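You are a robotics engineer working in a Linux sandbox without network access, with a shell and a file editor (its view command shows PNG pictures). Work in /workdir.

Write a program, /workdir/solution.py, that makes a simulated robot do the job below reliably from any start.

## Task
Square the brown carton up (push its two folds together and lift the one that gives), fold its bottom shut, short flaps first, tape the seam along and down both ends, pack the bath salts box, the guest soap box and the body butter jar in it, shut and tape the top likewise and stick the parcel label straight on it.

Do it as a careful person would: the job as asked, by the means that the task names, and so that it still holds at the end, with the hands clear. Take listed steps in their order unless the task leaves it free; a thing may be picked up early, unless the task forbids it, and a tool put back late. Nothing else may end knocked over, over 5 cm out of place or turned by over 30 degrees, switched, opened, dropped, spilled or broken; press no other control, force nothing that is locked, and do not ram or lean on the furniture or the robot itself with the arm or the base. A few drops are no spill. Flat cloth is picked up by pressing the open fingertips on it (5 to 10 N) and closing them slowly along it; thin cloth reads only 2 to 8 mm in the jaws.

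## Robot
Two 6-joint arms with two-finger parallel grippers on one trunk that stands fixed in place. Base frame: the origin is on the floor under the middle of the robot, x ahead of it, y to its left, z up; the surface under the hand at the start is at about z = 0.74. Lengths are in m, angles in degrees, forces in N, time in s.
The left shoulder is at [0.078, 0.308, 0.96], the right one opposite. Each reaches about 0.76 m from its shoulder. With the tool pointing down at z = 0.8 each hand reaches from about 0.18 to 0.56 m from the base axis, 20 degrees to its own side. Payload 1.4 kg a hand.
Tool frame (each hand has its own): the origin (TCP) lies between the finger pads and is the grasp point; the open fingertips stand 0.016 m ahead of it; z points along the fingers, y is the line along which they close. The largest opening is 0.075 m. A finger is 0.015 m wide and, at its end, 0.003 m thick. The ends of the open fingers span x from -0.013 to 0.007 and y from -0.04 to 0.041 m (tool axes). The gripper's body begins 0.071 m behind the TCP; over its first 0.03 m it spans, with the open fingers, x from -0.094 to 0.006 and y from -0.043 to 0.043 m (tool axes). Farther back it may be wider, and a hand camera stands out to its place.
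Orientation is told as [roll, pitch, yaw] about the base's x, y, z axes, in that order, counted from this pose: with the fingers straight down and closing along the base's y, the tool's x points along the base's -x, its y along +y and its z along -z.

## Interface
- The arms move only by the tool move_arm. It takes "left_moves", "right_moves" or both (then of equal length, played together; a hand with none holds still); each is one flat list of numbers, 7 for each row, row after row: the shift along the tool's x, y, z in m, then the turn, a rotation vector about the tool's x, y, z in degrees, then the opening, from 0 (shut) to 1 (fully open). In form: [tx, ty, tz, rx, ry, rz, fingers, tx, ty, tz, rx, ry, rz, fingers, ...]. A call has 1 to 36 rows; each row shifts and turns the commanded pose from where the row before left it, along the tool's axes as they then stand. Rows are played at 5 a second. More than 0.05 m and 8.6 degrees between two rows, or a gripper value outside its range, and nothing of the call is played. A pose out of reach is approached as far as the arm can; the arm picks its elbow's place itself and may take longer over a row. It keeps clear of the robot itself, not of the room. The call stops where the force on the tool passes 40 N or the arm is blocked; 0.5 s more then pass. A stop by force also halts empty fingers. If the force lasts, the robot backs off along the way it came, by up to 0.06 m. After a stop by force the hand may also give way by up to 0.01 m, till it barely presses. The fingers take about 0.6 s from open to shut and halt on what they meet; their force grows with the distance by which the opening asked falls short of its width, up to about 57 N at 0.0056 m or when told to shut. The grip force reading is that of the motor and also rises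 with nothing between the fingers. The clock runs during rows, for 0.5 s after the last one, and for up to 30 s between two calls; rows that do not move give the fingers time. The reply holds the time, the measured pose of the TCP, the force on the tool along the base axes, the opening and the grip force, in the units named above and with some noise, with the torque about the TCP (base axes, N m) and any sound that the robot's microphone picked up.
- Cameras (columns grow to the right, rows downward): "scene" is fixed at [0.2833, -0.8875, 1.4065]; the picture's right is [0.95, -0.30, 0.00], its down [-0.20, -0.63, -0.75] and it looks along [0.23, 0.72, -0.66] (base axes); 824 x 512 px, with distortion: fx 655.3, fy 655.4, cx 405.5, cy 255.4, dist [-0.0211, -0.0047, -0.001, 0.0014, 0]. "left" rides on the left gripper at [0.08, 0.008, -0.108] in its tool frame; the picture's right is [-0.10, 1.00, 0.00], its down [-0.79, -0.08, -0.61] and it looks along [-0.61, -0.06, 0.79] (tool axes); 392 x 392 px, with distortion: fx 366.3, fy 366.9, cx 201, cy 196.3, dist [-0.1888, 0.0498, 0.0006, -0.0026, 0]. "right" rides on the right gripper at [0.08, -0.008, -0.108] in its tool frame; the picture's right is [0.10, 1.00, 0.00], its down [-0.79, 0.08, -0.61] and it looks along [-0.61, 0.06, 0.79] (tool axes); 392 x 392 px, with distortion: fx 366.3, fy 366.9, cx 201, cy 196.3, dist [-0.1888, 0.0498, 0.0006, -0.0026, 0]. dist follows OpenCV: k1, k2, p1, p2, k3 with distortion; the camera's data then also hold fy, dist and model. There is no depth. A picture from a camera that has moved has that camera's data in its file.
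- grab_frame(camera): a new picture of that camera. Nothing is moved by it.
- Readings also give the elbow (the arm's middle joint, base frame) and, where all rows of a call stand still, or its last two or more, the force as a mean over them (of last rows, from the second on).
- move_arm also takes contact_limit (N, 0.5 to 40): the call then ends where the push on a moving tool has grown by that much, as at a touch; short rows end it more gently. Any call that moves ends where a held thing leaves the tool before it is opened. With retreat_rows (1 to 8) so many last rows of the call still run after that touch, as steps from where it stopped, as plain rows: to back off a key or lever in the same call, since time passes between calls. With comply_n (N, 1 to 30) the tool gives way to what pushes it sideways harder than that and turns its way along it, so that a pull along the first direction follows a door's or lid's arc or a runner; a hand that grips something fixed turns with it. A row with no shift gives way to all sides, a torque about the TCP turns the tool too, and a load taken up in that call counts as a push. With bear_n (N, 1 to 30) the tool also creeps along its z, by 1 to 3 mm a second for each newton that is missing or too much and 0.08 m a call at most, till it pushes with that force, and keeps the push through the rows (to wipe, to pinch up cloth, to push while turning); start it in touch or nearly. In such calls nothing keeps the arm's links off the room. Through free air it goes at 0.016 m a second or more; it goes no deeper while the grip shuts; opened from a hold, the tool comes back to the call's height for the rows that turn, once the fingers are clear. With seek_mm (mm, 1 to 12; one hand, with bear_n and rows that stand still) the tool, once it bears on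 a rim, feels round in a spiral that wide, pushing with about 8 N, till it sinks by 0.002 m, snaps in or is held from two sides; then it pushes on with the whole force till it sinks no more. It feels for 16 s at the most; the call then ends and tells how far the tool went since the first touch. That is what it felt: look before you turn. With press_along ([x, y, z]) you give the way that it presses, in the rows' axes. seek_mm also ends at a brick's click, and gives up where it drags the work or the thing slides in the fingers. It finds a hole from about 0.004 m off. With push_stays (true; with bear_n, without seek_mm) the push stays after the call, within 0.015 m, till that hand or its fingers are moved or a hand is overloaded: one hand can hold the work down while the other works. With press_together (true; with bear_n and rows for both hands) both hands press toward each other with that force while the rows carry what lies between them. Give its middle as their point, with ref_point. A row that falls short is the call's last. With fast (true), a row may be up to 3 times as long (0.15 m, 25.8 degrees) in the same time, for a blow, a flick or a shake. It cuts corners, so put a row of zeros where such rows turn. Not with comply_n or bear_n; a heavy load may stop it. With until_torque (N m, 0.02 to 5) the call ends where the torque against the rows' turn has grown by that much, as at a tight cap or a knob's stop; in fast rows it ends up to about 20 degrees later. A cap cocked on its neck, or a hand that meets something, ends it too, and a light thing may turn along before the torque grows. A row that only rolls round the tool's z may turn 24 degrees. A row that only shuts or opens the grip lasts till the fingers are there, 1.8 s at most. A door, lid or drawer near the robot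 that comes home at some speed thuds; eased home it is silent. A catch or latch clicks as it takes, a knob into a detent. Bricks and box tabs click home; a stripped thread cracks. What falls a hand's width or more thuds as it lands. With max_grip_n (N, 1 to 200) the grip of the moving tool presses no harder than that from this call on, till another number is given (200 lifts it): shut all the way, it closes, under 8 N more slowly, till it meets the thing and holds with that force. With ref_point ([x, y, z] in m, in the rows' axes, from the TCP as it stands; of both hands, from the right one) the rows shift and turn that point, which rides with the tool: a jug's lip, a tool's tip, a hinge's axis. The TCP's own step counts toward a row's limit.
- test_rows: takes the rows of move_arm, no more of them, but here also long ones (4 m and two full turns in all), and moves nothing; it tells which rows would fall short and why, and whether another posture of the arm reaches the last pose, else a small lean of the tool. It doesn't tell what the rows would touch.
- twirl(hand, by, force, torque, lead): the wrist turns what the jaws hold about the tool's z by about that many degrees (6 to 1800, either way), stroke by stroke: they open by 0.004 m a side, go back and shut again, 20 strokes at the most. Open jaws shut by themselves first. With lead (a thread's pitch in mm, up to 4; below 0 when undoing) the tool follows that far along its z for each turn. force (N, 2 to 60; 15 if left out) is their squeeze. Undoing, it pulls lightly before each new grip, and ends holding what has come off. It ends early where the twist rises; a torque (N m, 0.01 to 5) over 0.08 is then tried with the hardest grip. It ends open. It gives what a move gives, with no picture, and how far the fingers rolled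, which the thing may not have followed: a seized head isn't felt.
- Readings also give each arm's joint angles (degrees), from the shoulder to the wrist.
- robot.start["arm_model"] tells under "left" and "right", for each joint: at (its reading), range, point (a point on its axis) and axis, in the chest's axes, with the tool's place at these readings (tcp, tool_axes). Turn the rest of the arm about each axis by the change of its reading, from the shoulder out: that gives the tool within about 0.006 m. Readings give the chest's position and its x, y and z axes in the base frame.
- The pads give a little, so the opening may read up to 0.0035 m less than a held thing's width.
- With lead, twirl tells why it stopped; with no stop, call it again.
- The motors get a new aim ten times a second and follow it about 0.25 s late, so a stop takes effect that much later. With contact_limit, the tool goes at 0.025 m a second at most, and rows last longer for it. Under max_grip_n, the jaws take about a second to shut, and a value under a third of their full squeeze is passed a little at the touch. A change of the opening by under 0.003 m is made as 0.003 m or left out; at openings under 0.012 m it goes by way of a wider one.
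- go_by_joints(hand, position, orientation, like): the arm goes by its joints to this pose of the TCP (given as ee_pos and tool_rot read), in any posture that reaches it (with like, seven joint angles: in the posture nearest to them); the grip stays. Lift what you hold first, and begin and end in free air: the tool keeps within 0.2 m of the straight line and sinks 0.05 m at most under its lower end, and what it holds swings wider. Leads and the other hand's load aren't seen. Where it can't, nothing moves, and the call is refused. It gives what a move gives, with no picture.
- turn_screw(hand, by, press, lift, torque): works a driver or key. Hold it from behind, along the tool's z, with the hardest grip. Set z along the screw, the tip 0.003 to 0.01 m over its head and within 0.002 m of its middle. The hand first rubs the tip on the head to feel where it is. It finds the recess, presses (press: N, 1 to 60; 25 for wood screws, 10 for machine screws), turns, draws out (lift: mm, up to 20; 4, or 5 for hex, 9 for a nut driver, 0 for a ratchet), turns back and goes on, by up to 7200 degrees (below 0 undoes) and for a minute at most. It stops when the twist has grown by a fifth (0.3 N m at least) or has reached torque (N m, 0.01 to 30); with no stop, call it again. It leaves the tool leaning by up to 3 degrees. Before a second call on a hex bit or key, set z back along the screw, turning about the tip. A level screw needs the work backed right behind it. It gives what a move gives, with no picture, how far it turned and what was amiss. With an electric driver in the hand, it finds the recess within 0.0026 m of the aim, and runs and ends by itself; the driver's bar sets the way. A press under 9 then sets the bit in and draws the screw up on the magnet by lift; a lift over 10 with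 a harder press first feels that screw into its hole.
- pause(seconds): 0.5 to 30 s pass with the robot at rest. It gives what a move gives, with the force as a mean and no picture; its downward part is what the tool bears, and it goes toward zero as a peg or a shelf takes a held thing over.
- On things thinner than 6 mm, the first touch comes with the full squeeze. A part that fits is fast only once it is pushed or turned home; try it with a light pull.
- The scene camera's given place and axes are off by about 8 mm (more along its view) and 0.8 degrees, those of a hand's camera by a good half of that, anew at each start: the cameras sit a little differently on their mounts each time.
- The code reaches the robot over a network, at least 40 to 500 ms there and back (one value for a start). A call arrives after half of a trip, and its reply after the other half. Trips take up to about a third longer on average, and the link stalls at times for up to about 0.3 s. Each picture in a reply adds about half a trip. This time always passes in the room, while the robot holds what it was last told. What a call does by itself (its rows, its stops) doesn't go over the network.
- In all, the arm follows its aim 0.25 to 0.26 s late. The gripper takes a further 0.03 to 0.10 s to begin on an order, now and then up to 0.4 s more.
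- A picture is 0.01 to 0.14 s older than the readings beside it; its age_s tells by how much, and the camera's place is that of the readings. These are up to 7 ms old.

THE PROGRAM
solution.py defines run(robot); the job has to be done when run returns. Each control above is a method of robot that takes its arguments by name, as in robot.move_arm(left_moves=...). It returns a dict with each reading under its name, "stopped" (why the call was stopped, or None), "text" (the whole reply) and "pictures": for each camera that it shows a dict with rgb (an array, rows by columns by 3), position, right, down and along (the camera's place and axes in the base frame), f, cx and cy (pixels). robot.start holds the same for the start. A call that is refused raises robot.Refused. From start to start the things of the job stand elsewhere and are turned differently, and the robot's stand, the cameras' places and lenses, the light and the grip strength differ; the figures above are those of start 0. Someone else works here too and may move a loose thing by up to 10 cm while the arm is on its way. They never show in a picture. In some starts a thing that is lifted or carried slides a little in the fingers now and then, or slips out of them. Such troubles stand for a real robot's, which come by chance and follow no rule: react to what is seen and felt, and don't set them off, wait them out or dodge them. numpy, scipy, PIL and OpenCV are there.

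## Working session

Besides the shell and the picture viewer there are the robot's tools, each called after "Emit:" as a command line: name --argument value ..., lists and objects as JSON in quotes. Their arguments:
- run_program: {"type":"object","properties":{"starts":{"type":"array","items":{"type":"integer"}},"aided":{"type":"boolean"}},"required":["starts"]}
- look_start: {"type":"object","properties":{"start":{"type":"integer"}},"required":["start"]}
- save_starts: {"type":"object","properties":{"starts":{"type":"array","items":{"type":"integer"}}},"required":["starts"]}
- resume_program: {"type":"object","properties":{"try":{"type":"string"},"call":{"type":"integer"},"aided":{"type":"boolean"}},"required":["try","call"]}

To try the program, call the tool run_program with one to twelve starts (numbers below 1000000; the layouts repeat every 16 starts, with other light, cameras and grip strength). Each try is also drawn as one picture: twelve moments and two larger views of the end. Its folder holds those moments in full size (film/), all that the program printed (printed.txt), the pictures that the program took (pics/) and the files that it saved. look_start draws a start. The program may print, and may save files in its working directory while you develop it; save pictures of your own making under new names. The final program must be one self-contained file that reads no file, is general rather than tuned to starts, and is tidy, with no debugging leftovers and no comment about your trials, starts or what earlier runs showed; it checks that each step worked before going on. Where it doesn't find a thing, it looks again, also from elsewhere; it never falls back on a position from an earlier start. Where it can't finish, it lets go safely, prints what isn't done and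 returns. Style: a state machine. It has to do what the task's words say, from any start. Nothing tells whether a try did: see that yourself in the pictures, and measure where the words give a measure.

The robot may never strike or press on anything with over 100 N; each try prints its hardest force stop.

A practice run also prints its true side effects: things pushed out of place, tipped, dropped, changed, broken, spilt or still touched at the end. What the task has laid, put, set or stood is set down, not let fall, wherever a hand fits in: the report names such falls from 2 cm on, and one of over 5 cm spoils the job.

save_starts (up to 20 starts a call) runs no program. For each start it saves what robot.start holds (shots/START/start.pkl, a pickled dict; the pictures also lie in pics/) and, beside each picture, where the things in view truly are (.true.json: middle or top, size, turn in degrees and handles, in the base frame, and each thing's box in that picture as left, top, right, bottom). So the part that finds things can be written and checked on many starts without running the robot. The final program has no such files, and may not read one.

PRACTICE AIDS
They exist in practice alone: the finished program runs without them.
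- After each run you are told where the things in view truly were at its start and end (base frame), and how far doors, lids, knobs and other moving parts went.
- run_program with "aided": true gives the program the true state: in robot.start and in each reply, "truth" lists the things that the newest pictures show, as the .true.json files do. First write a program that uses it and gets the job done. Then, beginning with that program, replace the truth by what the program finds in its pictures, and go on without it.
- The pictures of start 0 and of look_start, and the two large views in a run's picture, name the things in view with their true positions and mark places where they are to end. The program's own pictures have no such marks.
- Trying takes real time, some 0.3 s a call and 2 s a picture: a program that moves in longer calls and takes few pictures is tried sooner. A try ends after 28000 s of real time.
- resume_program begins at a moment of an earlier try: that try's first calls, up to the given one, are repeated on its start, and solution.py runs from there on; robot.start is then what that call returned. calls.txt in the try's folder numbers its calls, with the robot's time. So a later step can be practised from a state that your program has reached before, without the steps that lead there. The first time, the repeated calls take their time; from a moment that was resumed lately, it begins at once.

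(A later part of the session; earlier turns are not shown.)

```bash
cd /workdir && cat p/g_survey.py
```

```text
# ---------------------------------------------------------------- the table and what stands on it

UNSEEN = [Box([0.55, 0, 0.76], 0, [0.35, 0.9, 0.08]), Box([0.85, -0.3, 0.85], 0, [0.24, 0.6, 0.17])]


class NotFound(Trouble):
    """No picture shows the thing."""


def on_table(place, height=0.0):
    return np.array([place[0], place[1], TABLE + height])


def plain(share, colours):
    """Whether a fit is good enough to be trusted."""
    return colours > 0.25 and share + 0.5 * min(colours, 0.6) > 0.85


class Bench:
    """Where things stand: (x, y, yaw) by name, and the carton."""

    def __init__(self, hands, eyes):
        self.hands, self.eyes = hands, eyes
        self.places, self.homes, self.carton, self.grip, self.views = {}, {}, None, None, []
        self.stances, self.fallen, self.alarm = collections.Counter(), set(), np.zeros(2)

    def boxes(self, *without):
        """What the arms have to keep clear of."""
        boxes = [Box(self.eyes.scene[0], 0, [0.06] * 3)]
        if not self.homes:
            return boxes + UNSEEN
        for name, place in self.places.items():
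            if name not in without:
                shape = resting(name, self.stances[name]) if self.stances[name] else SHAPES[name]
                boxes += shape.placed(*place).solids
        boxes.append(Box(on_table(self.homes['leaflet']) + [0.3, -0.5, 0], 0, [0.27, 0.3, 0.13]))
        return boxes + ([] if 'carton' in without else [self.carton.bulk()])

    def work_place(self, room):
        """Where the carton's middle is `room` from the tray, as near to the arms as the table and the leaflet allow."""
        tray, leaflet = self.homes['tray'], self.homes['leaflet']
        y = SHAPES['tray'].placed(*tray).edges[..., 1].min() - room
        foot = leaflet[0] - (y - leaflet[1]) * math.tan(math.radians(leaflet[2]))
        return np.array([min(max(0.45, tray[0] - 0.025), foot - 0.18), y])

    def seek(self, name, arm, centre, reach, views, step=0.012):
        """Find a thing in one of the pictures, or else in new ones from elsewhere."""
        for fresh in range(4):
            for view in views:
                place, *quality = find(name, [view], centre, reach, step)
                if plain(*quality):
                    return place
            targets = [on_table(centre) + fresh * 0.04 * heading(120 * fresh)] * (1 + bool(fresh))
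            views = self.eyes.views_round(arm, targets, self.boxes(), distances=(0.42, 0.55), lowest=55)
        raise NotFound('the ' + name + ' was not found')

    def survey(self):
        """Find all things, and calibrate the arms and the cameras on them."""
        eyes, left, right, places = self.eyes, self.hands.left, self.hands.right, {}
        for arm in (left, right):
            self.hands.park(arm, self.boxes())
        views = eyes.glance()
        places['flat'] = self.seek('flat', right, np.array([0.45, -0.15]), 0.3, views[:1])
        across = heading(places['flat'][2])
        middle = on_table(places['flat']) + 0.085 * across
        places['tray'] = self.seek('tray', left, middle - 0.35 * across, 0.2, views[:1])
        targets = [on_table(places['tray'], 0.03) + [0.05, 0, 0], middle]
        views += eyes.views_round(right, [targets[0]] * 4 + [targets[1]] * 6, self.boxes())
        gun = self.seek('gun', right, middle + 0.31 * across - [0.05, 0, 0], 0.22, [])
        hub = on_table(gun, 0.03) + 0.09 * heading(gun[2])
        views += eyes.views_round(right, [hub] * 3, self.boxes(), distances=(0.3, 0.42), lowest=55)
        fits = [find('gun', [view], hub, 0.18, 0.012) for view in views[-3:]]
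        places['gun'] = max(fits, key=lambda fit: sum(fit[1:]))[0]
        views += eyes.views_round(left, [targets[0]] * 6 + [targets[1]] * 4, self.boxes())
        for arm in (left, right):
            eyes.fit_mount(arm, [view for view in views if view.arm is arm])
        eyes.calibrate(views, places, rough=True)
        aside = {'tray': places.pop('tray')}
        for name, centre, reach in (*((item, aside['tray'], 0.14) for item in ITEMS),
                                    ('label', aside['tray'] + [0.17, 0, 0], 0.18)):
            places[name], *quality = find(name, showing(views, centre)[:6], centre, reach)
            if not plain(*quality):
                places[name] = self.seek(name, left, centre, reach + 0.08, [], 0.008)
        if eyes.calibrate(views, places) < 0.6:
            raise Trouble('the pictures do not agree with each other')
        centre = np.mean([places[name] for name in ITEMS], 0)
        aside['tray'], *quality = find('tray', showing(views, centre)[:6], centre, 0.07)
        log('TRAY', np.round(quality, 2))
        if not plain(*quality):
            raise NotFound('the tray was not found')
        behind = middle + [0.27, 0, 0]
        aside['leaflet'] = find('leaflet', views[:1] + showing(views[1:], behind, 0.3)[:5], behind, 0.2, 0.012)[0]
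        self.carton = Carton(*places.pop('flat'), skew=FLAT_SKEW, lying=True)
        self.places = {**places, **aside}
        self.homes = dict(self.places)

    def size(self, name):
        return np.abs(STANCES[name][self.stances[name]]) @ SIZES[name]

    def see(self, name):
        """Look where a thing is now; if it is not there, for any stance, farther round and where it stood at first."""
        left, right = self.hands.left, self.hands.right
        old, screens = self.places.get(name, self.homes[name]), self.carton.panels()
        to_middle, misses = 0.08 * (name == 'gun'), 0
        for attempt in range(12):
            if misses == 7:
                old, misses = self.homes[name], 2
            target = on_table(old, 0.03) + to_middle * heading(old[2]) + 0.11 * heading(90 * misses) * (misses > 2)
            inside = self.carton.surrounds(target)
            views = self.eyes.look(target, self.boxes(), (right,) if inside or name == 'gun' else (left, right),
                                   spread=(0.06, 0.06, 0.02), distances=(0.33, 0.5), lowest=76 if inside else 55)
            if name in STANCES and (name in self.fallen or self.stances[name] or misses > 1):
                place, stance, *quality = find_fallen(name, views, target, 0.16 + to_middle / 2, screens)
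            else:
                stance, (place, *quality) = 0, find(name, views, old, 0.11 + 0.03 * misses, screens=screens)
            log('SEE', name, stance, I((place - old) * [1000, 1000, 1]), np.round(quality, 2), true_miss(self, name, place))
            misses = 0 if plain(*quality) and (name != 'gun' or quality[1] > 0.45) else misses + 1
            if not misses:
                old, self.places[name], self.stances[name] = place, place, stance
                if norm(on_table(place, 0.03) + to_middle * heading(place[2]) - target) < 0.05 + 0.02 * attempt:
                    self.fallen.discard(name)
                    return place
        raise NotFound('the ' + name + ' was not found')

    def is_news(self, place):
        """A thing that seems again to have been moved to the same place has deceived the eye."""
        last, self.alarm = self.alarm, place[:2]
        return norm(place[:2] - last) > 0.008

    def confirm(self, name, arm):
        """With the hand about to touch a thing: has it been moved meanwhile?"""
        old = self.places[name]
        if self.stances[name]:
            return
        place, share, colours = find(name, self.eyes.glance(arm), old, 0.11, screens=self.carton.panels())
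        log('CONFIRM', name, I((place - old) * [1000, 1000, 1]), np.round([share, colours], 2), true_miss(self, name, place))
        turned = name != 'jar' and abs(wrap(place[2] - old[2], 180)) > 12
        if share > 0.8 and colours > 0.5 and (turned or norm((place - old)[:2]) > 0.012) and self.is_news(place):
            self.places[name] = place
            raise Trouble('the ' + name + ' has been moved')

    def see_carton(self):
        """Look at the carton. If it is not about as expected, try the other ways in which it can stand or lie."""
        for _ in range(3):
            likely = self.carton
            arms = (self.hands.right, self.hands.left)
            self.views = views = self.eyes.look(likely.middle + 0.05 * UP, self.boxes(), arms, distances=(0.38, 0.56))
            carton, support, share = find_carton(views, likely, 0.11, range(-24, 25, 6))
            if share < 0.6 or support < 120:
                log('DOUBT', cstr(carton), round(support), round(share, 2))
                fits = [find_carton(views, Carton(*likely.place[:2], -90, 90, flaps, lower, lying), 0.2, turns, skews)
                        for flaps, lower in likely.ways()
                        for lying, turns, skews in ((True, range(-45, 46, 9), (FLAT_SKEW, 15, 30, 45, 65, 88)),
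                                                    (False, range(-60, 120, 9), [90] if lower else (60, 75, 90)))]
                carton, support, share = max([(carton, support, share), *fits], key=lambda fit: fit[1])
            log('CARTON', cstr(carton), round(support), round(share, 2), true_miss(self, 'carton', carton))
            self.carton = carton
            if share >= 0.55 and support >= 120:
                return carton
            self.carton = likely
        raise NotFound('the carton was not found')

    def see_right_end(self):
        end = self.carton.rim + LONG / 2 * self.carton.u - 0.02 * UP
        return self.eyes.views_round(self.hands.right, [end] * 2, self.boxes(), distances=(0.25, 0.42), lowest=20,
                                     facing=self.carton.u)

    def confirm_carton(self, *arms):
        """Settle the hands next to the carton: has it been moved meanwhile?"""
        self.hands.settle(*arms)
        views, old = self.eyes.glance(*arms), self.carton
        carton, support, share = find_carton(views, old, 0.11, range(-18, 19, 6))
        before = sum(view.support(old.shape()) for view in views)
        log('CONFIRM', cstr(carton), round(support), round(before), round(share, 2), true_miss(self, 'carton', carton))
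        elsewhere = share > 0.6 and support > before + 100 and norm(carton.place - old.place) > 0.02
        if elsewhere and self.is_news(carton.place):
            self.carton = carton
            raise Trouble('the carton has been moved')
```

```bash
cd /workdir && cat p/k_pack.py p/j_tape.py
```

```text
# ---------------------------------------------------------------- packing

SLOTS = {'salts': (0.0, 0.036), 'soap': (-0.044, -0.034), 'jar': (0.044, -0.034)}
SLANTS = np.arange(-35, 36, 5)
ITEM_GRIPS = np.array([aim([sind(slant), 0, -cosd(slant)], x=[1, 0, 0]) for slant in SLANTS])


def grip_height(size):
    return size[2] / 2 + 0.008


def item_balls(size):
    """Balls that fill an item, in its own axes from the grip point; the first is its middle."""
    (length, width, height), radius = size, min(size) / 2
    return np.array([(x * (length / 2 - radius), y * (width / 2 - radius), radius - height / 2 - 0.008, radius)
                     for x, y in ((0, 0), (1, 1), (1, -1), (-1, 1), (-1, -1))])


def over_item(size, places, lift=0.0):
    """For each of the item's places: the hand's place, and its axes for each grip."""
    points = np.array([on_table(place, TRAY_FLOOR - TABLE + grip_height(size) + lift) for place in places])
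    return points[:, None], np.array([rot(place[2] * UP) for place in places])[:, None] @ ITEM_GRIPS


def opening_for(size):
    return min(1.0, (size[1] + 0.025) / 0.075)


def reach_margins(bench, arm, name, places):
    size = bench.size(name)
    hand, boxes = hand_balls(opening_for(size)) + [0, 0, 0, -0.004], bench.boxes(name)
    return np.minimum(*(arm.margin(*over_item(size, places, lift), hand, boxes) for lift in (0, 0.06))).clip(max=0.016)


def ways_to_take(bench, arm, name):
    """For each grip: the arm's best margin, and the yaw for it. The fingers turn a box that is a little askew."""
    turns = np.arange(0, 360, 6)
    askew = np.abs(wrap(turns, 180)) * (name != 'jar' or bench.stances[name] == 2)
    places = bench.places[name] + turns[askew < 15, None] * UP
    margins = reach_margins(bench, arm, name, places) - 0.0003 * askew[askew < 15, None]
    axes = np.array([rot(yaw * UP) @ ITEM_GRIPS[0] for yaw in places[:, 2]])
    rolls = inverse(arm.side, on_table(places[0]), axes)[:, 5]
    return margins.max(0), places[(margins - 1e-6 * np.abs(rolls)[:, None]).argmax(0), 2]


def surroundings(carton):
    """All that lies outside the open carton's walls and flaps."""
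    return [Box(middle + 0.048 * axes[:, 1] + FLAP / 2 * UP, axes, [0.2, 0.05, (depth + FLAP) / 2])
            for middle, axes, _, depth in map(carton.wall, range(4))]


def packing_poses(bench, name):
    """For each grip: the room that the hand has at best in the carton, and that pose."""
    carton, (along, across) = bench.carton, SLOTS[name]
    leans, sides = np.repeat(np.arange(-6, 19, 3), 2), np.tile([0, 180], 9)
    turns = np.array([rot(lean * carton.u) @ rot((carton.yaw + side) * UP) for lean, side in zip(leans, sides)])
    axes, heights = turns[:, None] @ ITEM_GRIPS, 2 * CARD + grip_height(bench.size(name)) + 0.0004 * abs(leans)
    points = carton.place + along * carton.u + across * carton.v + np.outer(heights, UP)
    rooms = bench.hands.right.margin(points[:, None], axes, hand_balls(0.3, tips=False), surroundings(carton))
    rooms = rooms.clip(max=0.014) - 0.0004 * abs(leans - 150 * across)[:, None]
    return rooms.max(0), [(points[best], axes[best, i]) for i, best in enumerate(rooms.argmax(0))]


def tray_outline(bench):
    tray = bench.places['tray']
    return Box(on_table(tray), tray[2], [0.1025, 0.1025, 1])


def at_rim(bench, name, places):
    """For each of the item's places: whether the tray's rim may come between it and a finger."""
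    aside = np.array([[-1], [1]]) * (bench.size(name)[1] / 2 + 0.008)
    gaps = np.array([on_table(place) + aside * heading(place[2] + 90) for place in places])
    return np.abs(tray_outline(bench).distance(gaps)).min(1) < 0.015


def check_grip(bench, arm, name):
    if abs(arm.width - bench.size(name)[1] + 0.002) > 0.006:
        bench.fallen.add(name)
        raise Slipped('the ' + name + ' is not between the fingers')


def take_item(bench, arm, name, yaw, grip):
    hands, size, places = bench.hands, bench.size(name), [(*bench.places[name][:2], yaw)]
    points, axes = over_item(size, places, 0.005 * at_rim(bench, name, places)[0])
    log('at_rim', name, at_rim(bench, name, places)[0])
    pose = (points[0, 0], axes[0, grip], opening_for(size))
    hands.travel(arm, [raised(pose, 0.06), raised(pose, 0.04)], bench.boxes())
    hands.settle(arm)
    bench.confirm(name, arm)
    hands.go(arm, pose, step=0.012)
    hands.go(arm, (None, None, 0.0), max_grip_n=20)
    log('width', arm.width)
    check_grip(bench, arm, name)
    balls = item_balls(size)
    arm.load, arm.weight = np.column_stack([balls[:, :3] @ ITEM_GRIPS[grip], balls[:, 3]]), 1.5
    arm.holds = (name, bench.places.pop(name), arm.goal)
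    hands.go(arm, raised(arm.goal, 0.06), step=0.015)
    check_grip(bench, arm, name)


def set_down(bench, arm, name, way):
    """Lower the item along the way, let go, and come back."""
    hands, opening = bench.hands, (bench.size(name)[1] + 0.01) / 0.075
    hands.travel(arm, way[:1], bench.boxes())
    hands.go(arm, way[1:-1], step=0.02)
    hands.settle(arm)
    hands.go(arm, raised(way[-1], -0.004), step=0.008)
    arm.load, arm.weight, arm.holds = arm.load[:0], 0.0, None
    back = [(p, R, opening) for p, R, _ in way[::-1]]
    hands.go(arm, back[:1] * 2 + back, step=0.02, max_grip_n=200)


def free_spots(bench, name):
    """Places on or beside the tray where the item would stand level and clear of all else."""
    tray, size = bench.places['tray'], bench.size(name)
    spots = np.array([(tray[0] + x, tray[1] + y, yaw) for x in np.arange(-0.07, 0.03, 0.015)
                      for y in np.arange(-0.22, 0.08, 0.015) for yaw in range(0, 360, 15)])
    corners = np.array([on_table(spot, 0.02) + item_balls(size)[:, :3] @ rot(spot[2] * UP).T for spot in spots])
    beside, radius = tray_outline(bench).distance(corners), min(size) / 2 + 0.008
    on_tray = beside.max(1) < -radius
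    off_tray = (beside.min(1) > radius + 0.01) & (corners[..., 0].min(1) > tray[0] - 0.11 + radius)
    room = np.min([box.distance(corners).min(1) for box in bench.boxes(name, 'tray')], 0)
    return spots[(on_tray | off_tray) & (room > radius + 0.012)]


def hand_over(bench, name, grips, least):
    """The left hand sets the item where the right one can take it by one of the grips, with at least this margin."""
    left, right, size, spots = bench.hands.left, bench.hands.right, bench.size(name), free_spots(bench, name)
    if not len(spots):
        return False
    takes, yaws = ways_to_take(bench, left, name)
    retakes = [reach_margins(bench, right, name, spots + turn * UP)[:, grips] for turn in (0, 180)]
    retakes = np.max(retakes, (0, 2))[:, None]
    scores = np.minimum(np.minimum(takes, reach_margins(bench, left, name, spots)), retakes) + 0.1 * retakes
    scores -= 8e-5 * abs(SLANTS) + 1e-5 * abs(wrap(spots[:, 2:] - yaws)) + 0.003 * spots[:, 1:2]
    if scores.max() < least:
        return False
    liked = np.where(scores < least, -1, scores - 0.003 * at_rim(bench, name, spots)[:, None])
    spot, grip = np.unravel_index(liked.argmax(), scores.shape)
    log('relay', name, I(spots[spot] * [1000, 1000, 1]), SLANTS[grip], round(scores.max() * 1000), round(scores[spot, grip] * 1000), at_rim(bench, name, spots[[spot]]))
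    take_item(bench, left, name, yaws[grip], grip)
    points, axes = over_item(size, [spots[spot]])
    set_down(bench, left, name, [(points[0, 0] + height * UP, axes[0, grip], 0.0) for height in (0.06, 0.015, 0)])
    bench.places[name] = spots[spot]
    return True


def pack(bench, name):
    """Set the item in the carton, or first within the right hand's reach; False if neither can be done."""
    right, carton = bench.hands.right, bench.carton
    (rooms, poses), (takes, yaws) = packing_poses(bench, name), ways_to_take(bench, right, name)
    grips = rooms > rooms.max() - 0.004
    scores = np.where(grips, takes + 0.5 * (rooms - rooms.max()), -1)
    log('rooms', name, I(rooms * 1000), I(rotvec(poses[scores.argmax()][1] @ ITEM_GRIPS[scores.argmax()].T)), 'direct', round(scores.max() * 1000))
    if scores.max() < 0.005 and hand_over(bench, name, grips, max(0, scores.max() + 0.004)):
        return True
    if scores.max() < 0:
        return False
    grip = scores.argmax()
    take_item(bench, right, name, yaws[grip], grip)
    p, R = poses[grip]
    inward = -carton.v * ((p - carton.place) @ carton.v)
    steps = ((0.21, 0.8), (0.17, 0.7), (0.13, 0.6), (0.09, 0.4), (0.055, 0))
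    points = [p + height * UP + share * inward for height, share in steps]
    way = right.fit(points, R, np.zeros(3), 0.5, surroundings(carton), gap=0.008)
    set_down(bench, right, name, [(p, R, 0.0) for p, R, _ in way] + [(p + 0.015 * UP, R, 0.0), (p, R, 0.0)])
    bench.places[name] = np.array([*p[:2], carton.yaw])
    return True


# ---------------------------------------------------------------- taping

GUN_BALLS = np.array([(0.11, 0.015, 0, 0.05), (*HUB, 0.06), (0.18, -0.015, 0, 0.03), (*ROLLER, 0.028),
                      (-0.05, 0, 0, 0.022)])
GUN_WEIGHT, ROLLER_PRESS = 6.0, 8.0
TIPPED = [rot([angle, 0, 0]) @ STANCES['gun'][stance] for angle, stance in ((0, 0), (-15, 2), (50, 2), (-50, 3))]
SPIN = -15


def gun_grip(backward, slant=22, stance=0):
    """The tool's pose in the gun's axes. Taping needs the backward grip, with the camera toward the roller."""
    axes, along = STANCES['gun'][stance], 0.04 if not stance else 0.025 if backward else 0.008
    wish = aim([sind(slant), 0, -cosd(slant)], x=[1 if backward else -1, 0, 0])
    return [along, 0, 0] - 0.003 * axes[2], axes.T @ wish


def handle_width(grip):
    return np.abs(grip[1][:, 1]) @ [0, 0.022, 0.036]


def on_gun(place, turn, grip, tilt=0, height=0.0, gap=None):
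    """The hand's pose with this grip on the gun as it rests at the place; with a gap, the fingers are open."""
    axes = rot(place[2] * UP) @ rot([tilt, 0, 0]) @ turn
    handle = on_table(place, resting_height('gun', turn) + 0.0003 * abs(tilt) + height)
    return handle + axes @ grip[0], axes @ grip[1], (handle_width(grip) + gap) / 0.075 if gap else 0.0


def gun_ease(bench, place, turn, grip, tilts=(0, -10, 10, -20, 20)):
    """The margin with which the hand comes to this grip, and how far it tilts about a level handle for that."""
    body = BODIES['gun'].moved(resting_height('gun', turn) * UP, turn).moved(on_table(place), rot(place[2] * UP))
    boxes = bench.boxes('gun') + body.solids

    def ease(tilt):
        p, R, opening = on_gun(place, turn, grip, tilt, 0, 0.03)
        hand = hand_balls(opening) + [0, 0, 0, -0.004]
        margins = bench.hands.right.margin(p + np.outer((0, 0.08), UP), R, hand, boxes)
        return min(0.015, *margins) - 0.0005 * abs(tilt)

    return max((ease(tilt), tilt) for tilt in (tilts if turn[2, 2] > 0.99 else [0]))


def pick_gun(bench, grip, tilt=0):
    hands, right = bench.hands, bench.hands.right
    at = functools.partial(on_gun, bench.places['gun'], STANCES['gun'][bench.stances['gun']], grip, tilt)
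    hands.travel(right, [at(0.09, 0.03), at(0.05, 0.03)], bench.boxes())
    hands.settle(right)
    bench.confirm('gun', right)
    hands.move(right=at(0, 0.03), step=0.015)
    hands.move(right=at(), max_grip_n=200)
    log('gunwidth', right.width)
    if not -0.005 < right.width - handle_width(grip) < 0.005 + 0.0005 * abs(tilt):
        bench.fallen.add('gun')
        raise Trouble("the gun's handle is not between the fingers")
    right.load = np.column_stack([(GUN_BALLS[:, :3] - grip[0]) @ grip[1], GUN_BALLS[:, 3]])
    right.weight, right.holds, bench.grip = GUN_WEIGHT, ('gun', bench.places.pop('gun')), grip
    hands.move(right=at(0.06), step=0.015)


def put_gun(bench, place, turn=TIPPED[0]):
    hands, right = bench.hands, bench.hands.right
    at = functools.partial(on_gun, place, turn, bench.grip, gun_ease(bench, place, turn, bench.grip)[1])
    hands.travel(right, [at(0.06)], bench.boxes())
    hands.settle(right)
    hands.move(right=[at(0.02), at(0.002)], step=0.008)
    right.load, right.weight, right.holds = right.load[:0], 0.0, None
    bench.places['gun'], bench.stances['gun'], bench.grip = place, 0, None
    if turn[2, 2] < 0.99:
        bench.fallen.add('gun')
    p, R, opening = at(0, 0.03)
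    away = [(p - 0.05 * R[:, 2] + lift * UP, R, opening) for lift in (0, 0.045)]
    hands.move(right=[(p, R, 0.0)] * 2 + [(p, R, opening)] * 3 + away)


def gun_rests(bench, yaws):
    """Places for the gun next to its own, well within reach."""
    x, y = gun_hub(bench.homes['gun'])
    return [gun_place(max(min(x - 0.02, 0.47), bench.homes['tray'][0] - 0.04), max(y, -0.655), yaw) for yaw in yaws]


def gun_rest(bench):
    """The place next to its own where the gun can best be taken with the backward grip."""
    def lacks(place, height):
        p, R, _ = on_gun(place - [0, 0, 4], TIPPED[0], gun_grip(True), 0, height)
        return bench.hands.right.lacks(p, R, hand_balls(0.7, False), []).sum()

    return min(gun_rests(bench, range(0, 61, 3)),
               key=lambda place: 0.1 * abs(place[2] - bench.homes['gun'][2]) + lacks(place, 0) + lacks(place, 0.09))


def move_gun(bench, goal):
    """Lay the gun as near the goal as the hand reaches, and give that place. One that lies wrong is only tipped."""
    place, stance = bench.places['gun'], bench.stances['gun']
    turn, tipped, options = STANCES['gun'][stance], TIPPED[stance], []
    if stance:
        goals = [(2e-5 * abs(rest[2] - 20), rest) for rest in gun_rests(bench, range(-150, 136, 15))]
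    else:
        goals = zip(np.linspace(0, 0.05, 6), np.linspace(goal, gun_rest(bench), 6))
    grips = [(1e-4 * abs(slant - 22), gun_grip(backward, slant, stance))
             for backward in (False, True) for slant in range(-38, 53, 10)]
    picks = [(cost, grip, *gun_ease(bench, place, turn, grip)) for cost, grip in grips]
    for (goal_cost, goal), (grip_cost, grip, ease, tilt) in itertools.product(goals, picks):
        if ease > -0.02 and (ease := min(ease, gun_ease(bench, goal, tipped, grip)[0])) > -0.02:
            options.append((ease - goal_cost - grip_cost, goal, grip, tilt))
    if not options:
        raise Trouble('the gun is out of reach')
    ease, goal, grip, tilt = max(options, key=lambda option: option[0])
    log('move_gun', stance, round(ease * 1000), tilt, I(rotvec(DOWN @ turn @ grip[1])), I(goal * [1000, 1000, 1]))
    pick_gun(bench, grip, tilt)
    put_gun(bench, goal, tipped)
    return goal


def gun_is_ready(bench):
    """Whether the gun lies right for the grip that taping needs."""
    place = bench.places['gun']
    least = -0.01 if norm((place - gun_rest(bench)) * [1, 1, 0.003]) < 0.025 else 0.008
    return not bench.stances['gun'] and gun_ease(bench, place, TIPPED[0], gun_grip(True), [0])[0] > least


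def at_seam(bench, along, height, lean, force=np.zeros(3), aside=0.0):
    """The hand's pose with the gun's roller at this place in the seam's plane, pushing with this force."""
    carton, (p, R) = bench.carton, bench.grip
    axes = aim(-carton.v, x=-sind(lean) * carton.u - cosd(lean) * UP)
    pose = carton.rim + along * carton.u + aside * carton.v + height * UP + axes @ (p - ROLLER), axes @ R, 0.0
    return bench.hands.right.pressing(pose, force, (ROLLER - p) @ R)


def bring_gun(bench):
    bench.hands.travel(bench.hands.right, [at_seam(bench, 0.19, 0.0, 40)], bench.boxes())
    bench.hands.settle(bench.hands.right)


def roller_aside(bench, views):
    """How far beside its reckoned place the pictures show the roller. A gun that has slid has to be taken anew."""
    right, carton, (p, R) = bench.hands.right, bench.carton, bench.grip

    def axes(sag):
        return right.R @ R.T @ rot([0, sag, 0])

    def make(x):
        return BODIES['gun'].moved(right.p - axes(x[2]) @ p + [*x[:2], 0], axes(x[2]))

    sags = [[sag] for sag in range(-9, 37, 3)]
    (x, y, sag), share, _ = locate(make, views, np.zeros(2), 0.008, sags, (0.004, 0.004, 10), 0.004, carton.panels())
    aside = ((axes(sag) - axes(0)) @ (ROLLER - p) + [x, y, 0]) @ carton.v
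    log('INHAND', round(sag, 1), round(aside * 1000), round(share, 2))
    if abs(sag) > 9 and share > 0.45:
        bench.grip = p, rot([0, -sag, 0]) @ R
        raise Trouble('the gun has slid in the fingers')
    return 0.8 * aside * (share > 0.6)


def lay_strip(bench, aside):
    """Roll the tape up the right end, over the edge and along the seam past its middle; there the blade cuts it.

    The soft wrist makes the roller jump as it passes the edge, so it is eased over and then brought back to the edge.
    """
    hands, right, carton = bench.hands, bench.hands.right, bench.carton
    wall, top, low = LONG / 2 + CARD + ROLLER_RADIUS, CARD / 2 + ROLLER_RADIUS, -0.05 if carton.lower else -0.06
    offset = np.array([0, -aside])

    def roll(along, height, lean, push=0.0, press=0.0, veer=0.0):
        """Gives where the roller has got to."""
        force = -push * carton.u - press * UP
        hands.move(right=at_seam(bench, along + offset[0], height, lean, force, offset[1] + veer), step=0.007, turn=4)
        roller = (right.tip((ROLLER - bench.grip[0]) @ bench.grip[1]) - carton.rim) @ carton.axes
        offset[1] -= 0.5 * (roller[1] + aside) * (max(push, press) > 5)
        log('   roller', I(roller * 1000), true_roller(bench), round(press, 1))
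        return roller

    hands.move(right=[at_seam(bench, wall + gap, low, 45, aside=-aside) for gap in (0.04, 0.015)], step=0.02)
    hands.settle(right)
    offset[0] = np.clip(roll(wall, low, 45, 6.5)[0] - wall, -0.012, 0.012)
    for height in (-0.035, -0.015):
        roll(wall, height, 44, 6)
    for height in np.arange(-0.004, 0.025, 0.004):
        passed = wall + offset[0] - roll(wall, height, 42, 4.5)[0]
        if passed > 0.014:
            break
    if passed < 0.005:
        raise Trouble('the roller does not pass the edge')
    roll(0.108, top, 38, 0, 2)
    press = 7
    for along, lean in ((0.108, 32), (0.1, 28), (0.08, 25), (0.04, 22), (0, 20), (-0.04, 20)):
        if roll(along, top, lean, along < 0.1, press, -0.004 * (along >= 0.1))[2] < top - 0.012:
            raise Trouble('the roller has slipped off the edge')
        press = np.clip(press + 0.7 * (ROLLER_PRESS - GUN_WEIGHT - right.force[2]), 7, 14)
    hands.move(right=[at_seam(bench, along, top + height, lean) for along, height, lean in
                      ((-0.045, 0.012, 35), (-0.05, 0.035, 55), (-0.04, 0.1, 45))], step=0.012, turn=5)
    bench.carton = Carton(*carton.place[:2], carton.yaw, 90, [90] * 4, carton.lower)


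def let_go(bench):
    """The left hand leaves the flaps to the tape."""
    left = bench.hands.left
    bench.hands.move(left.backed(0.03 * UP - 0.01 * bench.carton.u, 0.09 * UP - 0.05 * bench.carton.u))


def spin(bench, place):
    """Two fingertips on opposite walls, at opposite ends, turn the shut carton clockwise by about a quarter."""
    hands, carton, boxes = bench.hands, bench.carton, bench.boxes('carton')
    left, right, bulk = hands.left, hands.right, carton.bulk()
    crosswise = abs(wrap(carton.yaw, 180)) > 55
    length, width = (LONG / 2, SHORT / 2) if crosswise else (SHORT / 2, LONG / 2)
    start = 90 + wrap(carton.yaw + 90 * crosswise, 180)
    turn = SPIN * crosswise - start

    def tip(arm, share, gap, lift=0.0):
        middle, yaw = carton.rim + share * (on_table(place) - carton.place), start + share * turn
        point = middle + arm.side * ((length - 0.028) * heading(yaw) + (width + CARD + gap) * heading(yaw + 90))
        body = Box(bulk.centre + middle - carton.rim, rot(share * turn * UP) @ bulk.axes, bulk.half)
        if arm is right:
            wish, offset, other = aim(-UP, x=heading(yaw + 90)), FLAT_SIDE, None
        else:
            wish, offset = aim(heading(yaw / 3 - 68) - 0.8 * UP, x=-UP), TIP
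            other = right.balls(tip(right, share, gap, lift * share))
        return arm.fit([point + (lift - 0.025) * UP], wish, offset, boxes=boxes + [body], other=other, gap=0.008)[0]

    for arm in (right, left):
        hands.travel(arm, [tip(arm, 0, 0.025, 0.06)], bench.boxes())
    bench.confirm_carton(left, right)
    hands.move(tip(left, 0, 0.018), tip(right, 0, 0.018))
    hands.settle(left, right)
    hands.move(*([tip(arm, share, 0) for share in np.linspace(0, 1, 10)] for arm in (left, right)), step=0.012)
    hands.move(*([tip(arm, 1, 0.018), tip(arm, 1, 0.03, 0.07)] for arm in (left, right)), step=0.02)
    bench.carton = Carton(*place, wrap(carton.yaw + turn + 60, 180) - 60, 90, carton.flaps, carton.lower)
```

```bash
cd /workdir && cat p/c_motion.py p/dev.py
```

```text
# ---------------------------------------------------------------- moving

PARKED = np.array([-15.0, 8, 85, 75, 90, 0])


class Trouble(Exception):
    """A step did not go as it should."""


class NoWay(Trouble):
    """An arm finds no way through free air."""


class Stopped(Trouble):
    """The robot ended a move by itself."""


class Slipped(Stopped):
    """What the fingers held has become thinner or is gone."""


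def axes_from_reading(angles):
    return Rotation.from_euler('xyz', angles, degrees=True).as_matrix() @ DOWN


def raised(pose, height):
    return (pose[0] + height * UP, *pose[1:])


class Arm:
    def __init__(self, side, reply):
        self.side, self.name = side, 'left' if side == LEFT else 'right'
        self.load, self.weight, self.idle, self.holds, self.astray = np.zeros((0, 4)), 0.0, True, None, False
        self.errors, self.trim = np.zeros(ARM_ERRORS), np.zeros(6)
        self.read(reply)
        self.command, self.opening = self.reading, min(self.width / 0.075, 1.0)
        self.restart()

    def read(self, reply):
        self.reading = np.array(reply[self.name + '_ee_pos']), axes_from_reading(reply[self.name + '_tool_rot'])
        self.force = np.array(reply[self.name + '_wrist_force'])
        self.width, self.posture = reply[self.name + '_gripper_width'], list(reply[self.name + '_joint angles'])
        self.joints = inverse(self.side, *self.reading)
        self.p, self.R = calibrated(self.side, self.joints, self.errors)

    def restart(self):
        """Plan on from where the hand is."""
        self.goal, self.trim = (self.p, self.R, self.opening), np.zeros(6)

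    def correct(self, errors):
        self.errors = errors
        self.p, self.R = calibrated(self.side, self.joints, errors)
        self.goal = (*calibrated(self.side, inverse(self.side, *self.command) - self.trim, errors), self.opening)

    def joints_for(self, p, R):
        """The joint readings at which the tool truly has this pose."""
        R = R @ rot(-0.4 * self.errors[-3:])
        joints = inverse(self.side, p - R @ (0.005 * self.errors[-6:-3]), R)
        return within_range(joints - self.errors[:-6] @ bending(self.side, joints))

    def command_for(self, p, R):
        joints = self.joints_for(p, R) + self.trim
        if self.weight:
            joints = joints + give(self.side, joints, self.weight * UP, self.load[0, :3])
        places, axes, _ = forward(self.side, within_range(joints))
        return places[0], axes[0]

    def shape(self, opening=None):
        return np.vstack([hand_balls(self.opening if opening is None else opening), self.load])

    def balls(self, pose=None):
        p, R, opening = pose or (self.p, self.R, self.opening)
        return arm_balls(self.side, inverse(self.side, p, R), self.shape(opening))

    def tip(self, offset=TIP):
        return self.p + self.R @ offset

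    def lacks(self, p, R, hand, boxes, other=None, gap=0.012):
        """By how much each joint and each part of the arm is too near its limit; a degree counts as much as 4 mm."""
        offset = 0.005 * self.errors[-6:-3]
        joints = inverse(self.side, p - R @ offset, R)
        room = clearance(self.side, joints, hand + [*offset, 0], boxes, other)
        return np.concatenate([2 * np.maximum(4 - slack(joints - 2 * self.errors[:6]), 0).ravel(),
                               500 * np.maximum(gap - room, 0).ravel()])

    def margin(self, p, R, hand, boxes, other=None):
        """For many poses: the room round the arm, or less where a joint is near its limit."""
        p, R = np.broadcast_arrays(p[..., None], R)
        joints = inverse(self.side, p[..., 0].reshape(-1, 3), R.reshape(-1, 3, 3))
        room = 0.004 * (slack(joints - 2 * self.errors[:6]).min(1) - 1.5)
        fine = room > 0
        if fine.any():
            room[fine] = np.minimum(room[fine], clearance(self.side, joints[fine], hand, boxes, other).min(1))
        return np.where(fine, room, room - 0.05).reshape(R.shape[:-2])

    def can(self, p, R, opening, boxes):
        return self.margin(p, R, np.vstack([hand_balls(opening, tips=False), self.load]), boxes) > 0.01

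    def backed(self, *shifts, boxes=(), opening=None):
        """Poses with the fingertips shifted from where they are, the hand leaning as far as its reach needs."""
        opening = self.opening if opening is None else opening
        return self.fit([self.tip() + shift for shift in shifts], self.R, TIP, opening, boxes)

    def pressing(self, pose, force, at=TIP):
        """What to ask of the soft joints for the hand to have this pose while its point `at` pushes with this force."""
        joints = inverse(self.side, *pose[:2])
        places, axes, _ = forward(self.side, joints + give(self.side, joints, force, at))
        return places[0], axes[0], pose[2]

    def fit(self, points, wish, offset=TIP, opening=0.0, boxes=(), other=None, gap=0.012):
        """Poses in reach and clear, with the hand's point `offset` at the points and its axes near the wished ones."""
        hand, poses, turn = np.vstack([hand_balls(opening, tips=False), self.load]), [], np.zeros(3)

        def cost(x, point):
            R = wish @ rot(x)
            return np.concatenate([0.1 * x, self.lacks(point - R @ offset, R, hand, boxes, other, gap)])

        for point in points:
            turn = least_squares(cost, turn, x_scale=10, max_nfev=40, ftol=1e-3, args=(point,)).x
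            poses.append((point - wish @ rot(turn) @ offset, wish @ rot(turn), opening))
        return poses


class Hands:
    def __init__(self, robot):
        self.robot = robot
        self.left, self.right = Arm(LEFT, robot.start), Arm(RIGHT, robot.start)

    def other(self, arm):
        return self.right if arm is self.left else self.left

    def take(self, reply):
        for arm in (self.left, self.right):
            if arm.name + '_ee_pos' in reply:
                arm.read(reply)
        return reply

    def wait(self, seconds):
        self.take(self.robot.pause(seconds=seconds))

    def move(self, left=None, right=None, step=0.04, turn=7.5, **options):
        """Straight lines through way points (place, axes, opening); None keeps a part, and both hands keep pace."""
        ways = {arm: way if isinstance(way, list) else [way]
                for arm, way in ((self.left, left), (self.right, right)) if way is not None}
        poses = {arm: [arm.goal] for arm in ways}
        for points in zip(*ways.values()):
            legs = []
            for arm, point in zip(ways, points):
                last = poses[arm][-1]
                p, R, opening = (old if new is None else new for old, new in zip(last, (*point, None, None)))
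                legs.append((last, p - last[0], rotvec(last[1].T @ R), opening))
            count = max(1, *(math.ceil(max(norm(shift) / step, norm(spin) / turn)) for _, shift, spin, _ in legs))
            for arm, (last, shift, spin, opening) in zip(ways, legs):
                poses[arm] += [(last[0] + shift * i / count, last[1] @ rot(spin * i / count), opening)
                               for i in range(1, count + 1)]
        for first in range(1, len(poses[arm]), 30):
            self.play({arm: poses[arm][first:first + 30] for arm in ways}, options)

    def play(self, poses, options, lenience=2):
        """One call of move_arm. It goes on after a row that fell just a little short."""
        moves, commands = {}, {arm: [] for arm in poses}
        for arm, rows in poses.items():
            moves[arm.name + '_moves'] = flat = []
            arm.idle = False
            for p, R, opening in rows:
                (p0, R0), (p1, R1) = arm.command, arm.command_for(p, R)
                shift, spin = R0.T @ (p1 - p0), rotvec(R0.T @ R1)
                shift, spin = shift / max(1, norm(shift) / 0.0495), spin / max(1, norm(spin) / 8.5)
                flat += [float(x) for x in (*shift, *spin, opening)]
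                arm.command, arm.goal, arm.opening = (p0 + R0 @ shift, R0 @ rot(spin)), (p, R, opening), opening
                commands[arm].append(arm.command)
        reply = self.take(self.robot.move_arm(**moves, **options))
        if not reply['stopped'] and 'out of reach' not in reply['text']:
            return
        short = re.search(r'row (\d+):.*short by ([\d.]+) m and ([\d.]+) degrees', reply['text'])
        if short and lenience and not reply['stopped'] and float(short[2]) <= 0.015 and float(short[3]) <= 5:
            row = int(short[1])
            for arm in poses:
                arm.command = commands[arm][row - 1]
                self.align(arm)
            if row < len(rows):
                self.play({arm: poses[arm][row:] for arm in poses}, options, lenience - 1)
            return
        for arm in (self.left, self.right) if reply['stopped'] else poses:
            arm.command, arm.astray = arm.reading, True
            arm.restart()
            if not reply['stopped']:
                self.align(arm)
        raise (Slipped if 'left the tool' in reply['text'] else Stopped)(reply['stopped'] or 'a pose was out of reach')

    def align(self, arm):
        """Give the command anew, as the robot changes it when a move ends early."""
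        angles, arm.astray = Rotation.from_matrix(arm.command[1] @ DOWN).as_euler('xyz', degrees=True), True
        with contextlib.suppress(self.robot.Refused):
            self.take(self.robot.go_by_joints(hand=arm.name, position=arm.command[0].tolist(),
                                              orientation=angles.tolist(), like=arm.posture))
            arm.astray = False

    def go(self, arm, way, **options):
        self.move(**{arm.name: way}, **options)

    def route(self, arm, pose, boxes):
        """Way points to the pose through free air."""
        if arm.astray:
            self.align(arm)
        p, R, opening = pose
        joints = inverse(arm.side, *arm.goal[:2])
        knots, hit = plan_route(arm.side, joints, inverse(arm.side, p, R), arm.shape(max(opening, arm.opening)), boxes,
                                self.other(arm).balls())
        if hit > 0.008:
            raise NoWay('no clear way for the ' + arm.name + ' arm')
        places, axes, _ = forward(arm.side, np.vstack([np.linspace(a, b, 40) for a, b in zip([joints, *knots], knots)]))
        way, last = [], 0
        for i in range(1, len(places) - 1):
            if norm(places[i + 1] - places[last]) > 0.04 or (axes[i + 1] * axes[last]).sum() < 1 + 2 * cosd(7.5):
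                way.append((places[i], axes[i], opening))
                last = i
        return way + [pose]

    def travel(self, arm, way, boxes):
        """Through free air to the first pose of the way, and straight on to the others; an idle arm makes room."""
        other, arm.trim = self.other(arm), np.zeros(6)
        if other.idle:
            self.park(other, boxes)
        self.go(arm, self.route(arm, way[0], boxes) + way[1:])

    def park(self, arm, boxes):
        places, axes, _ = forward(arm.side, PARKED)
        if norm(places[0] - arm.p) > 0.04:
            arm.trim = np.zeros(6)
            self.go(arm, self.route(arm, (places[0], axes[0], arm.opening), boxes))
        arm.idle = True

    def still_holds(self, arm):
        """Shut the fingers again, as a stop halts them."""
        arm.restart()
        with contextlib.suppress(Trouble):
            self.go(arm, [(None, None, 0.0)] * 5)
        return arm.width > 0.01

    def draw_back(self, arm, height):
        """Let go and get clear after a step that failed."""
        arm.restart()
        arm.load, arm.weight = arm.load[:0], 0.0
        opening = min(arm.width / 0.075 + 0.2 * (arm.width > 0.001), 1.0)
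        back = 0.02 * UP - 0.04 * arm.R[:, 2]
        with contextlib.suppress(Trouble):
            self.go(arm, [(None, None, opening)] * 3, max_grip_n=200)
        with contextlib.suppress(Trouble):
            self.go(arm, arm.backed(back, back + np.clip(height - arm.p[2], 0.05, 0.17) * UP), step=0.02)
        arm.idle = True

    def settle(self, *arms):
        """Make up for what the soft joints stay behind their command."""
        self.wait(0.5)
        for arm in arms:
            arm.trim = arm.trim + np.clip(arm.joints_for(*arm.goal[:2]) - arm.joints, -4, 4)
        self.move(**{arm.name: [arm.goal] * 2 for arm in arms})


import pickle, builtins, time
np.set_printoptions(precision=4, suppress=True, linewidth=200)
def I(a): return '('+','.join(str(int(round(x))) for x in a)+')'
def log(*a):
    with open('log.txt','a') as f: builtins.print(*a,file=f)
class Spy:
    """dev wrapper: counts and records the calls"""
    def __init__(s,robot):
        s.robot=robot; s.auto=False; s.Refused=robot.Refused; s.start=robot.start; s.n=0; s.truth={}; s.hands=None; s.drift=None; s.state=None; s.t=0; s.note(s.start,'start',{})
    def note(s,r,name,kw):
        for t in r.get('truth') or []: s.truth[t['name']]=dict(t,n=s.n)
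        s.t=r.get('time',s.t)
        d={k:v for k,v in r.items() if k not in('pictures','arm_model')}
        d['pictures']={c:{k:v for k,v in p.items() if k!='rgb'} for c,p in (r.get('pictures') or {}).items()}
        if s.hands: d['cmd']={a.name:(a.command,a.goal) for a in (s.hands.left,s.hands.right)}
        pickle.dump(dict(d,n=s.n,call=name,kw=kw),open('obs.pkl','ab'))
        return r
    def __getattr__(s,name):
        def call(**kw):
            s.n+=1; r=s.note(getattr(s.robot,name)(**kw),name,kw)
            if name=='move_arm' and s.hands:
                extra=[l for l in r['text'].split('\n') if not l.startswith(('time','left_','right_','chest','left joints','right joints','stops so far'))]
                out=[]
                for a in (s.hands.left,s.hands.right):
                    if a.name+'_moves' in kw:
                        p=np.array(r[a.name+'_ee_pos']); a.read(r); out.append(f"{a.name[0].upper()}{I(a.tip()*1000)}e{I((a.p-a.goal[0])*1000)}f{I(a.force)}w{a.width*1000:.0f}")
                if s.auto: s.grab_frame(camera='scene')
                log(f'#{s.n}',*out,cstr(true_carton(s))+tilt_of(s) if s.drift is not None and 'brown carton back wall' in s.truth else '',' | '.join(extra).replace('the force on the tool passed its limit','F').replace('(the readings are from after the stop); the commanded pose is now the measured one','')[:200])
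            return r
        return call
    def mark(s,name,state):
        pickle.dump(dict(n=s.n,t=s.t,name=name,truth=s.truth,state=state),open(f'mark_{name}.pkl','wb'))
    def carton(s):
        T=s.truth; c=T.get('brown carton')
        if not c: return
        out=[f"{''.join(w[0] for w in n.split()[2:])}={t['now']:.0f}" for n,t in T.items() if n.startswith('brown carton ') and 'now' in t and abs(t['now'])>2.5]
        k=T.get('brown carton back wall',c)
        log('   carton',I((np.array(c['centre'])+k['centre'])*500),c.get('yaw'),c.get('tilt'),' '.join(sorted(out)))
TN={'salts':'bath salts box','soap':'guest soap box','jar':'body butter jar','label':'parcel label','tray':'toiletries tray','flat':'brown carton','gun':'blue tape gun','leaflet':'carton leaflet'}
def true_place(n,T):
    t=T[TN[n]]; return np.array([*(t['handles'][0]+.0055*heading(t['yaw']) if n=='gun' else t['centre'])[:2],t['yaw']+90*(n in('label','leaflet'))])
def errs(places,T): return ' '.join(f"{n}{I([*(1000*(p-true_place(n,T))[:2]),0 if n=='jar' else wrap(p[2]-true_place(n,T)[2],180)])}" if TN[n] in T and n!='leaflet' else f'{n}@{I(p*[1000,1000,1])}' for n,p in places.items())
def freeze(job):
    h,e,b=job.hands,job.eyes,job.bench; keep=lambda o:{k:v for k,v in vars(o).items() if k!='last_step' and isinstance(v,(int,float,str,bool,dict,list,tuple,set,np.ndarray,type(None))) and k not in('views','arms')}
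    return dict(arms={a.name:vars(a) for a in (h.left,h.right)},mounts={a.name:m for a,m in e.mounts.items()},scene=e.scene,errors=e.errors,given=e.given,
                bench=keep(b),carton=b.carton and vars(b.carton),job=keep(job),drift=getattr(h.robot,'drift',None) if isinstance(getattr(h.robot,'drift',None),np.ndarray) else None)
def thaw(job,s):
    h,e,b=job.hands,job.eyes,job.bench
    for a in (h.left,h.right): vars(a).update(s['arms'][a.name]); e.mounts[a]=s['mounts'][a.name]
    e.scene,e.errors,e.given=s['scene'],s['errors'],s['given']; vars(b).update(s['bench']); vars(job).update(s['job']); h.robot.drift=s['drift']
    [setattr(a,'astray',True) for a in (h.left,h.right)]; b.carton=Carton(0,0,0); vars(b.carton).update(s['carton']); b.carton.shut=b.carton.flaps.min()>89
def frame_drift(job):
    b,T=job.bench,job.hands.robot.truth; c=b.carton; P=dict(b.places,flat=np.array([*c.place[:2],c.yaw])); N=[n for n in P if n not in('leaflet','tray','gun') and TN[n] in T]+['flat']*2
    A=np.array([complex(*true_place(n,T)[:2]) for n in N]); B=np.array([complex(*P[n][:2]) for n in N]); r=((B-B.mean())*np.conj(A-A.mean())).sum(); r/=abs(r)
    t=B.mean()-r*A.mean(); return np.array([t.real,t.imag,np.degrees(np.angle(r))])
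def ours(spy,p): return rot(spy.drift[2]*UP)@np.array(p,float)+[*spy.drift[:2],0]
def true_carton(spy):
    T=spy.truth; c=T['brown carton']; f=ours(spy,c['centre']); yaw=wrap(c['yaw']+spy.drift[2]+90,180)-90; u=heading(yaw); v=heading(yaw+90)
    W={n:t for n,t in T.items() if n.startswith('brown carton ') and 'now' in t}; walls=[t for n,t in W.items() if n.endswith('wall')]; w=max(walls,key=lambda t:t['n'])
    skew=180-w['now'] if 'back' in w['name'] else w['now']; k=ours(spy,T['brown carton back wall']['centre']); d=k-f
    flaps=[t for n,t in W.items() if n.endswith('flap')]
    if abs(d[2])>.7*norm(d-u*(d@u)) and f[2]<.76 or f[2]>.89 or skew<25:
        low=f if f[2]<k[2] else k; C=Carton(*low[:2],yaw,skew,lying=True)
    else:
        d=d*np.sign(d@v); m=(f+k)/2; C=Carton(*m[:2],yaw,math.degrees(math.atan2((d@v)*.17/.174,d@u)),lower=90*(f[2]<.83))
    lower=[]
    for t in flaps:
        p=ours(spy,t['pivot'])
        if (p-C.middle)@C.axes[:,2]>0: C.flaps[np.argmin([norm(p-C.wall(i)[0]) for i in range(4)])]=t['now']
        else: lower.append(t['now'])
    if C.lying and lower and np.mean(lower)>45: C.lower=90
    return C
def tilt_of(s):
    T=s.truth; d=np.array(T['brown carton back wall']['centre'])-T['brown carton']['centre']; v=heading(T['brown carton']['yaw']+90); v*=np.sign(v[0]); m=(np.array(T['brown carton back wall']['centre'])+T['brown carton']['centre'])/2
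    return f" t{math.degrees(math.atan2(d@v,d[2])):.0f} z{m[2]*1000:.0f}"
def cstr(C): return f"{'lie' if C.lying else 'up' if C.lower else 'legs'}{I([*C.place[:2]*1000,C.yaw,C.skew])}{I(C.flaps)}"
def true_roller(b):
    spy=b.hands.robot
    if not hasattr(spy,'truth'): return ''
    t=spy.truth['blue tape gun']; c=ours(spy,t['centre']); d=unit(c-ours(spy,t['handles'][0])); n=b.hands.right.R@b.grip[1].T@UP; n=unit(n-d*(d@n))
    X=rot(-10.25*n)@d; C=true_carton(spy); ax=np.column_stack([b.carton.u,b.carton.v,UP])
    return 'true'+I((c+0.1418*X-0.051*np.cross(n,X)-C.rim)@ax*1000)+f" lean {math.degrees(math.atan2(-X@ax[:,0],-X[2])):.0f} pitch {math.degrees(math.asin(X@ax[:,1])):.0f} age {spy.n-t['n']}"
def true_miss(b,n,p):
    spy=b.hands.robot
    if getattr(spy,'drift',None) is None: return ''
    if n=='carton':
        C=true_carton(spy); return 'miss'+I([*(p.place-C.place)[:2]*1000,wrap(p.yaw-C.yaw,180),p.skew-C.skew])+I(p.flaps-C.flaps)*(not C.lying)+('' if (p.lying,p.lower)==(C.lying,C.lower) else ' TRULY '+cstr(C))
    t=true_place(n,spy.truth); t=np.array([*ours(spy,[*t[:2],0])[:2],t[2]+spy.drift[2]]); return 'miss'+I([*(p-t)[:2]*1000,0 if n=='jar' else wrap(p[2]-t[2],180)])+f" tilt{spy.truth[TN[n]].get('tilt',0):.0f}"
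def true_label(b):
    spy=b.hands.robot
    if getattr(spy,'drift',None) is None: return ''
    spy.grab_frame(camera='scene'); t=spy.truth['parcel label']; C=true_carton(spy)
    return 'label'+I((ours(spy,t['centre'])-C.rim)@C.axes*1000)+f" yaw{wrap(t['yaw']+spy.drift[2]-C.yaw+90,180):.1f} tilt{t['tilt']}"+I((np.array(t['foot_top_z'])-C.rim[2])*1000)
def in_carton(b):
    spy=b.hands.robot; C=true_carton(spy); log('IN',*[n+I((ours(spy,spy.truth[TN[n]]['centre'])-C.place)@C.axes*1000)+f"t{spy.truth[TN[n]].get('tilt',0)}" for n in ITEMS if TN[n] in spy.truth])
def drop_hook():
    global set_down
    real=set_down; done=[]
    def fake(bench,arm,name,way):
        rng=np.random.default_rng(int(abs(bench.hands.left.errors[0])*1e6))
        if not done and name==ITEMS[rng.integers(3)] and arm is bench.hands.right:
            done.append(1); r=bench.hands.route(arm,way[0],bench.boxes()); k=max(1,int(len(r)*rng.uniform(.15,.9)))
            bench.hands.go(arm,r[:k]); log('DROP',name,I(arm.p*1000),k,len(r))
            with contextlib.suppress(Trouble): bench.hands.go(arm,[r[min(k,len(r)-1)][:2]+(1.0,)]*3)
            raise Slipped('test drop')
        real(bench,arm,name,way)
    set_down=fake
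def run(robot):
    global print
    if DROP: drop_hook()
    import traceback
    print=lambda *a:(log('PRINT',*a),builtins.print(*[str(x)[:90] for x in a]))
    spy=Spy(robot); first='survey'
    if MARK: spy.start=dict(spy.pause(seconds=0.5),pictures={c:dict(position=[0,0,0],right=[1,0,0],down=[0,1,0],along=[0,0,1]) for c in('scene','left','right')})
    job=Job(spy); spy.hands=job.hands; spy.drift=None; count=[0]
    if MARK:
        M=min(pickle.loads(bytes.fromhex(MARK)),key=lambda m:.01*abs(m['t']-spy.t)+100*sum(norm(m['state']['arms'][a]['reading'][0]-spy.start[a+'_ee_pos']) for a in('left','right')))
        spy.truth.update({n:t for n,t in M['truth'].items() if n not in spy.truth}); thaw(job,M['state']); spy.n+=M['n']; first=FIRST or M['name'].split('-')[-1]
    def wrap_state(name):
        f=getattr(job,name)
        def state():
            if name!='survey' and job.bench.carton: spy.mark(f'{spy.n:04d}-{name}',freeze(job))
            log('==',name,spy.n,f't={spy.t:.0f}'); spy.auto=name in AUTO; count[0]+=name=='recover'
            if name in STOP or count[0]>TROUBLES: log('HALT'); spy.grab_frame(camera='scene'); return None
            try: nxt=f()
            except Trouble: spy.grab_frame(camera='scene'); raise
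            except Exception: log('CRASH',traceback.format_exc()); raise
            if name=='survey' and spy.truth: spy.drift=frame_drift(job); log('RES',errs(job.bench.places,spy.truth),spy.drift)
            if name=='judge' and job.bench.carton.lower and len(job.to_pack)<3 and not job.bench.carton.flaps.max()>30 and spy.drift is not None: in_carton(job.bench)
            if name=='finish': log('END',true_label(job.bench))
            return nxt
        state.__name__=name; setattr(job,name,state)
    for name in STATES: wrap_state(name)
    try: job.run(getattr(job,first))
    except Exception as e: log('CRASH',traceback.format_exc()); builtins.print('CRASH',repr(e)[:100])
STATES='survey judge square stand shift spread short_flaps far_flap near_flap tape spin turn_over pack return_gun label press_label check_label finish recover give_up'.split()
DROP=False; FIRST=None; AUTO=(); STOP=(); TROUBLES=4
```

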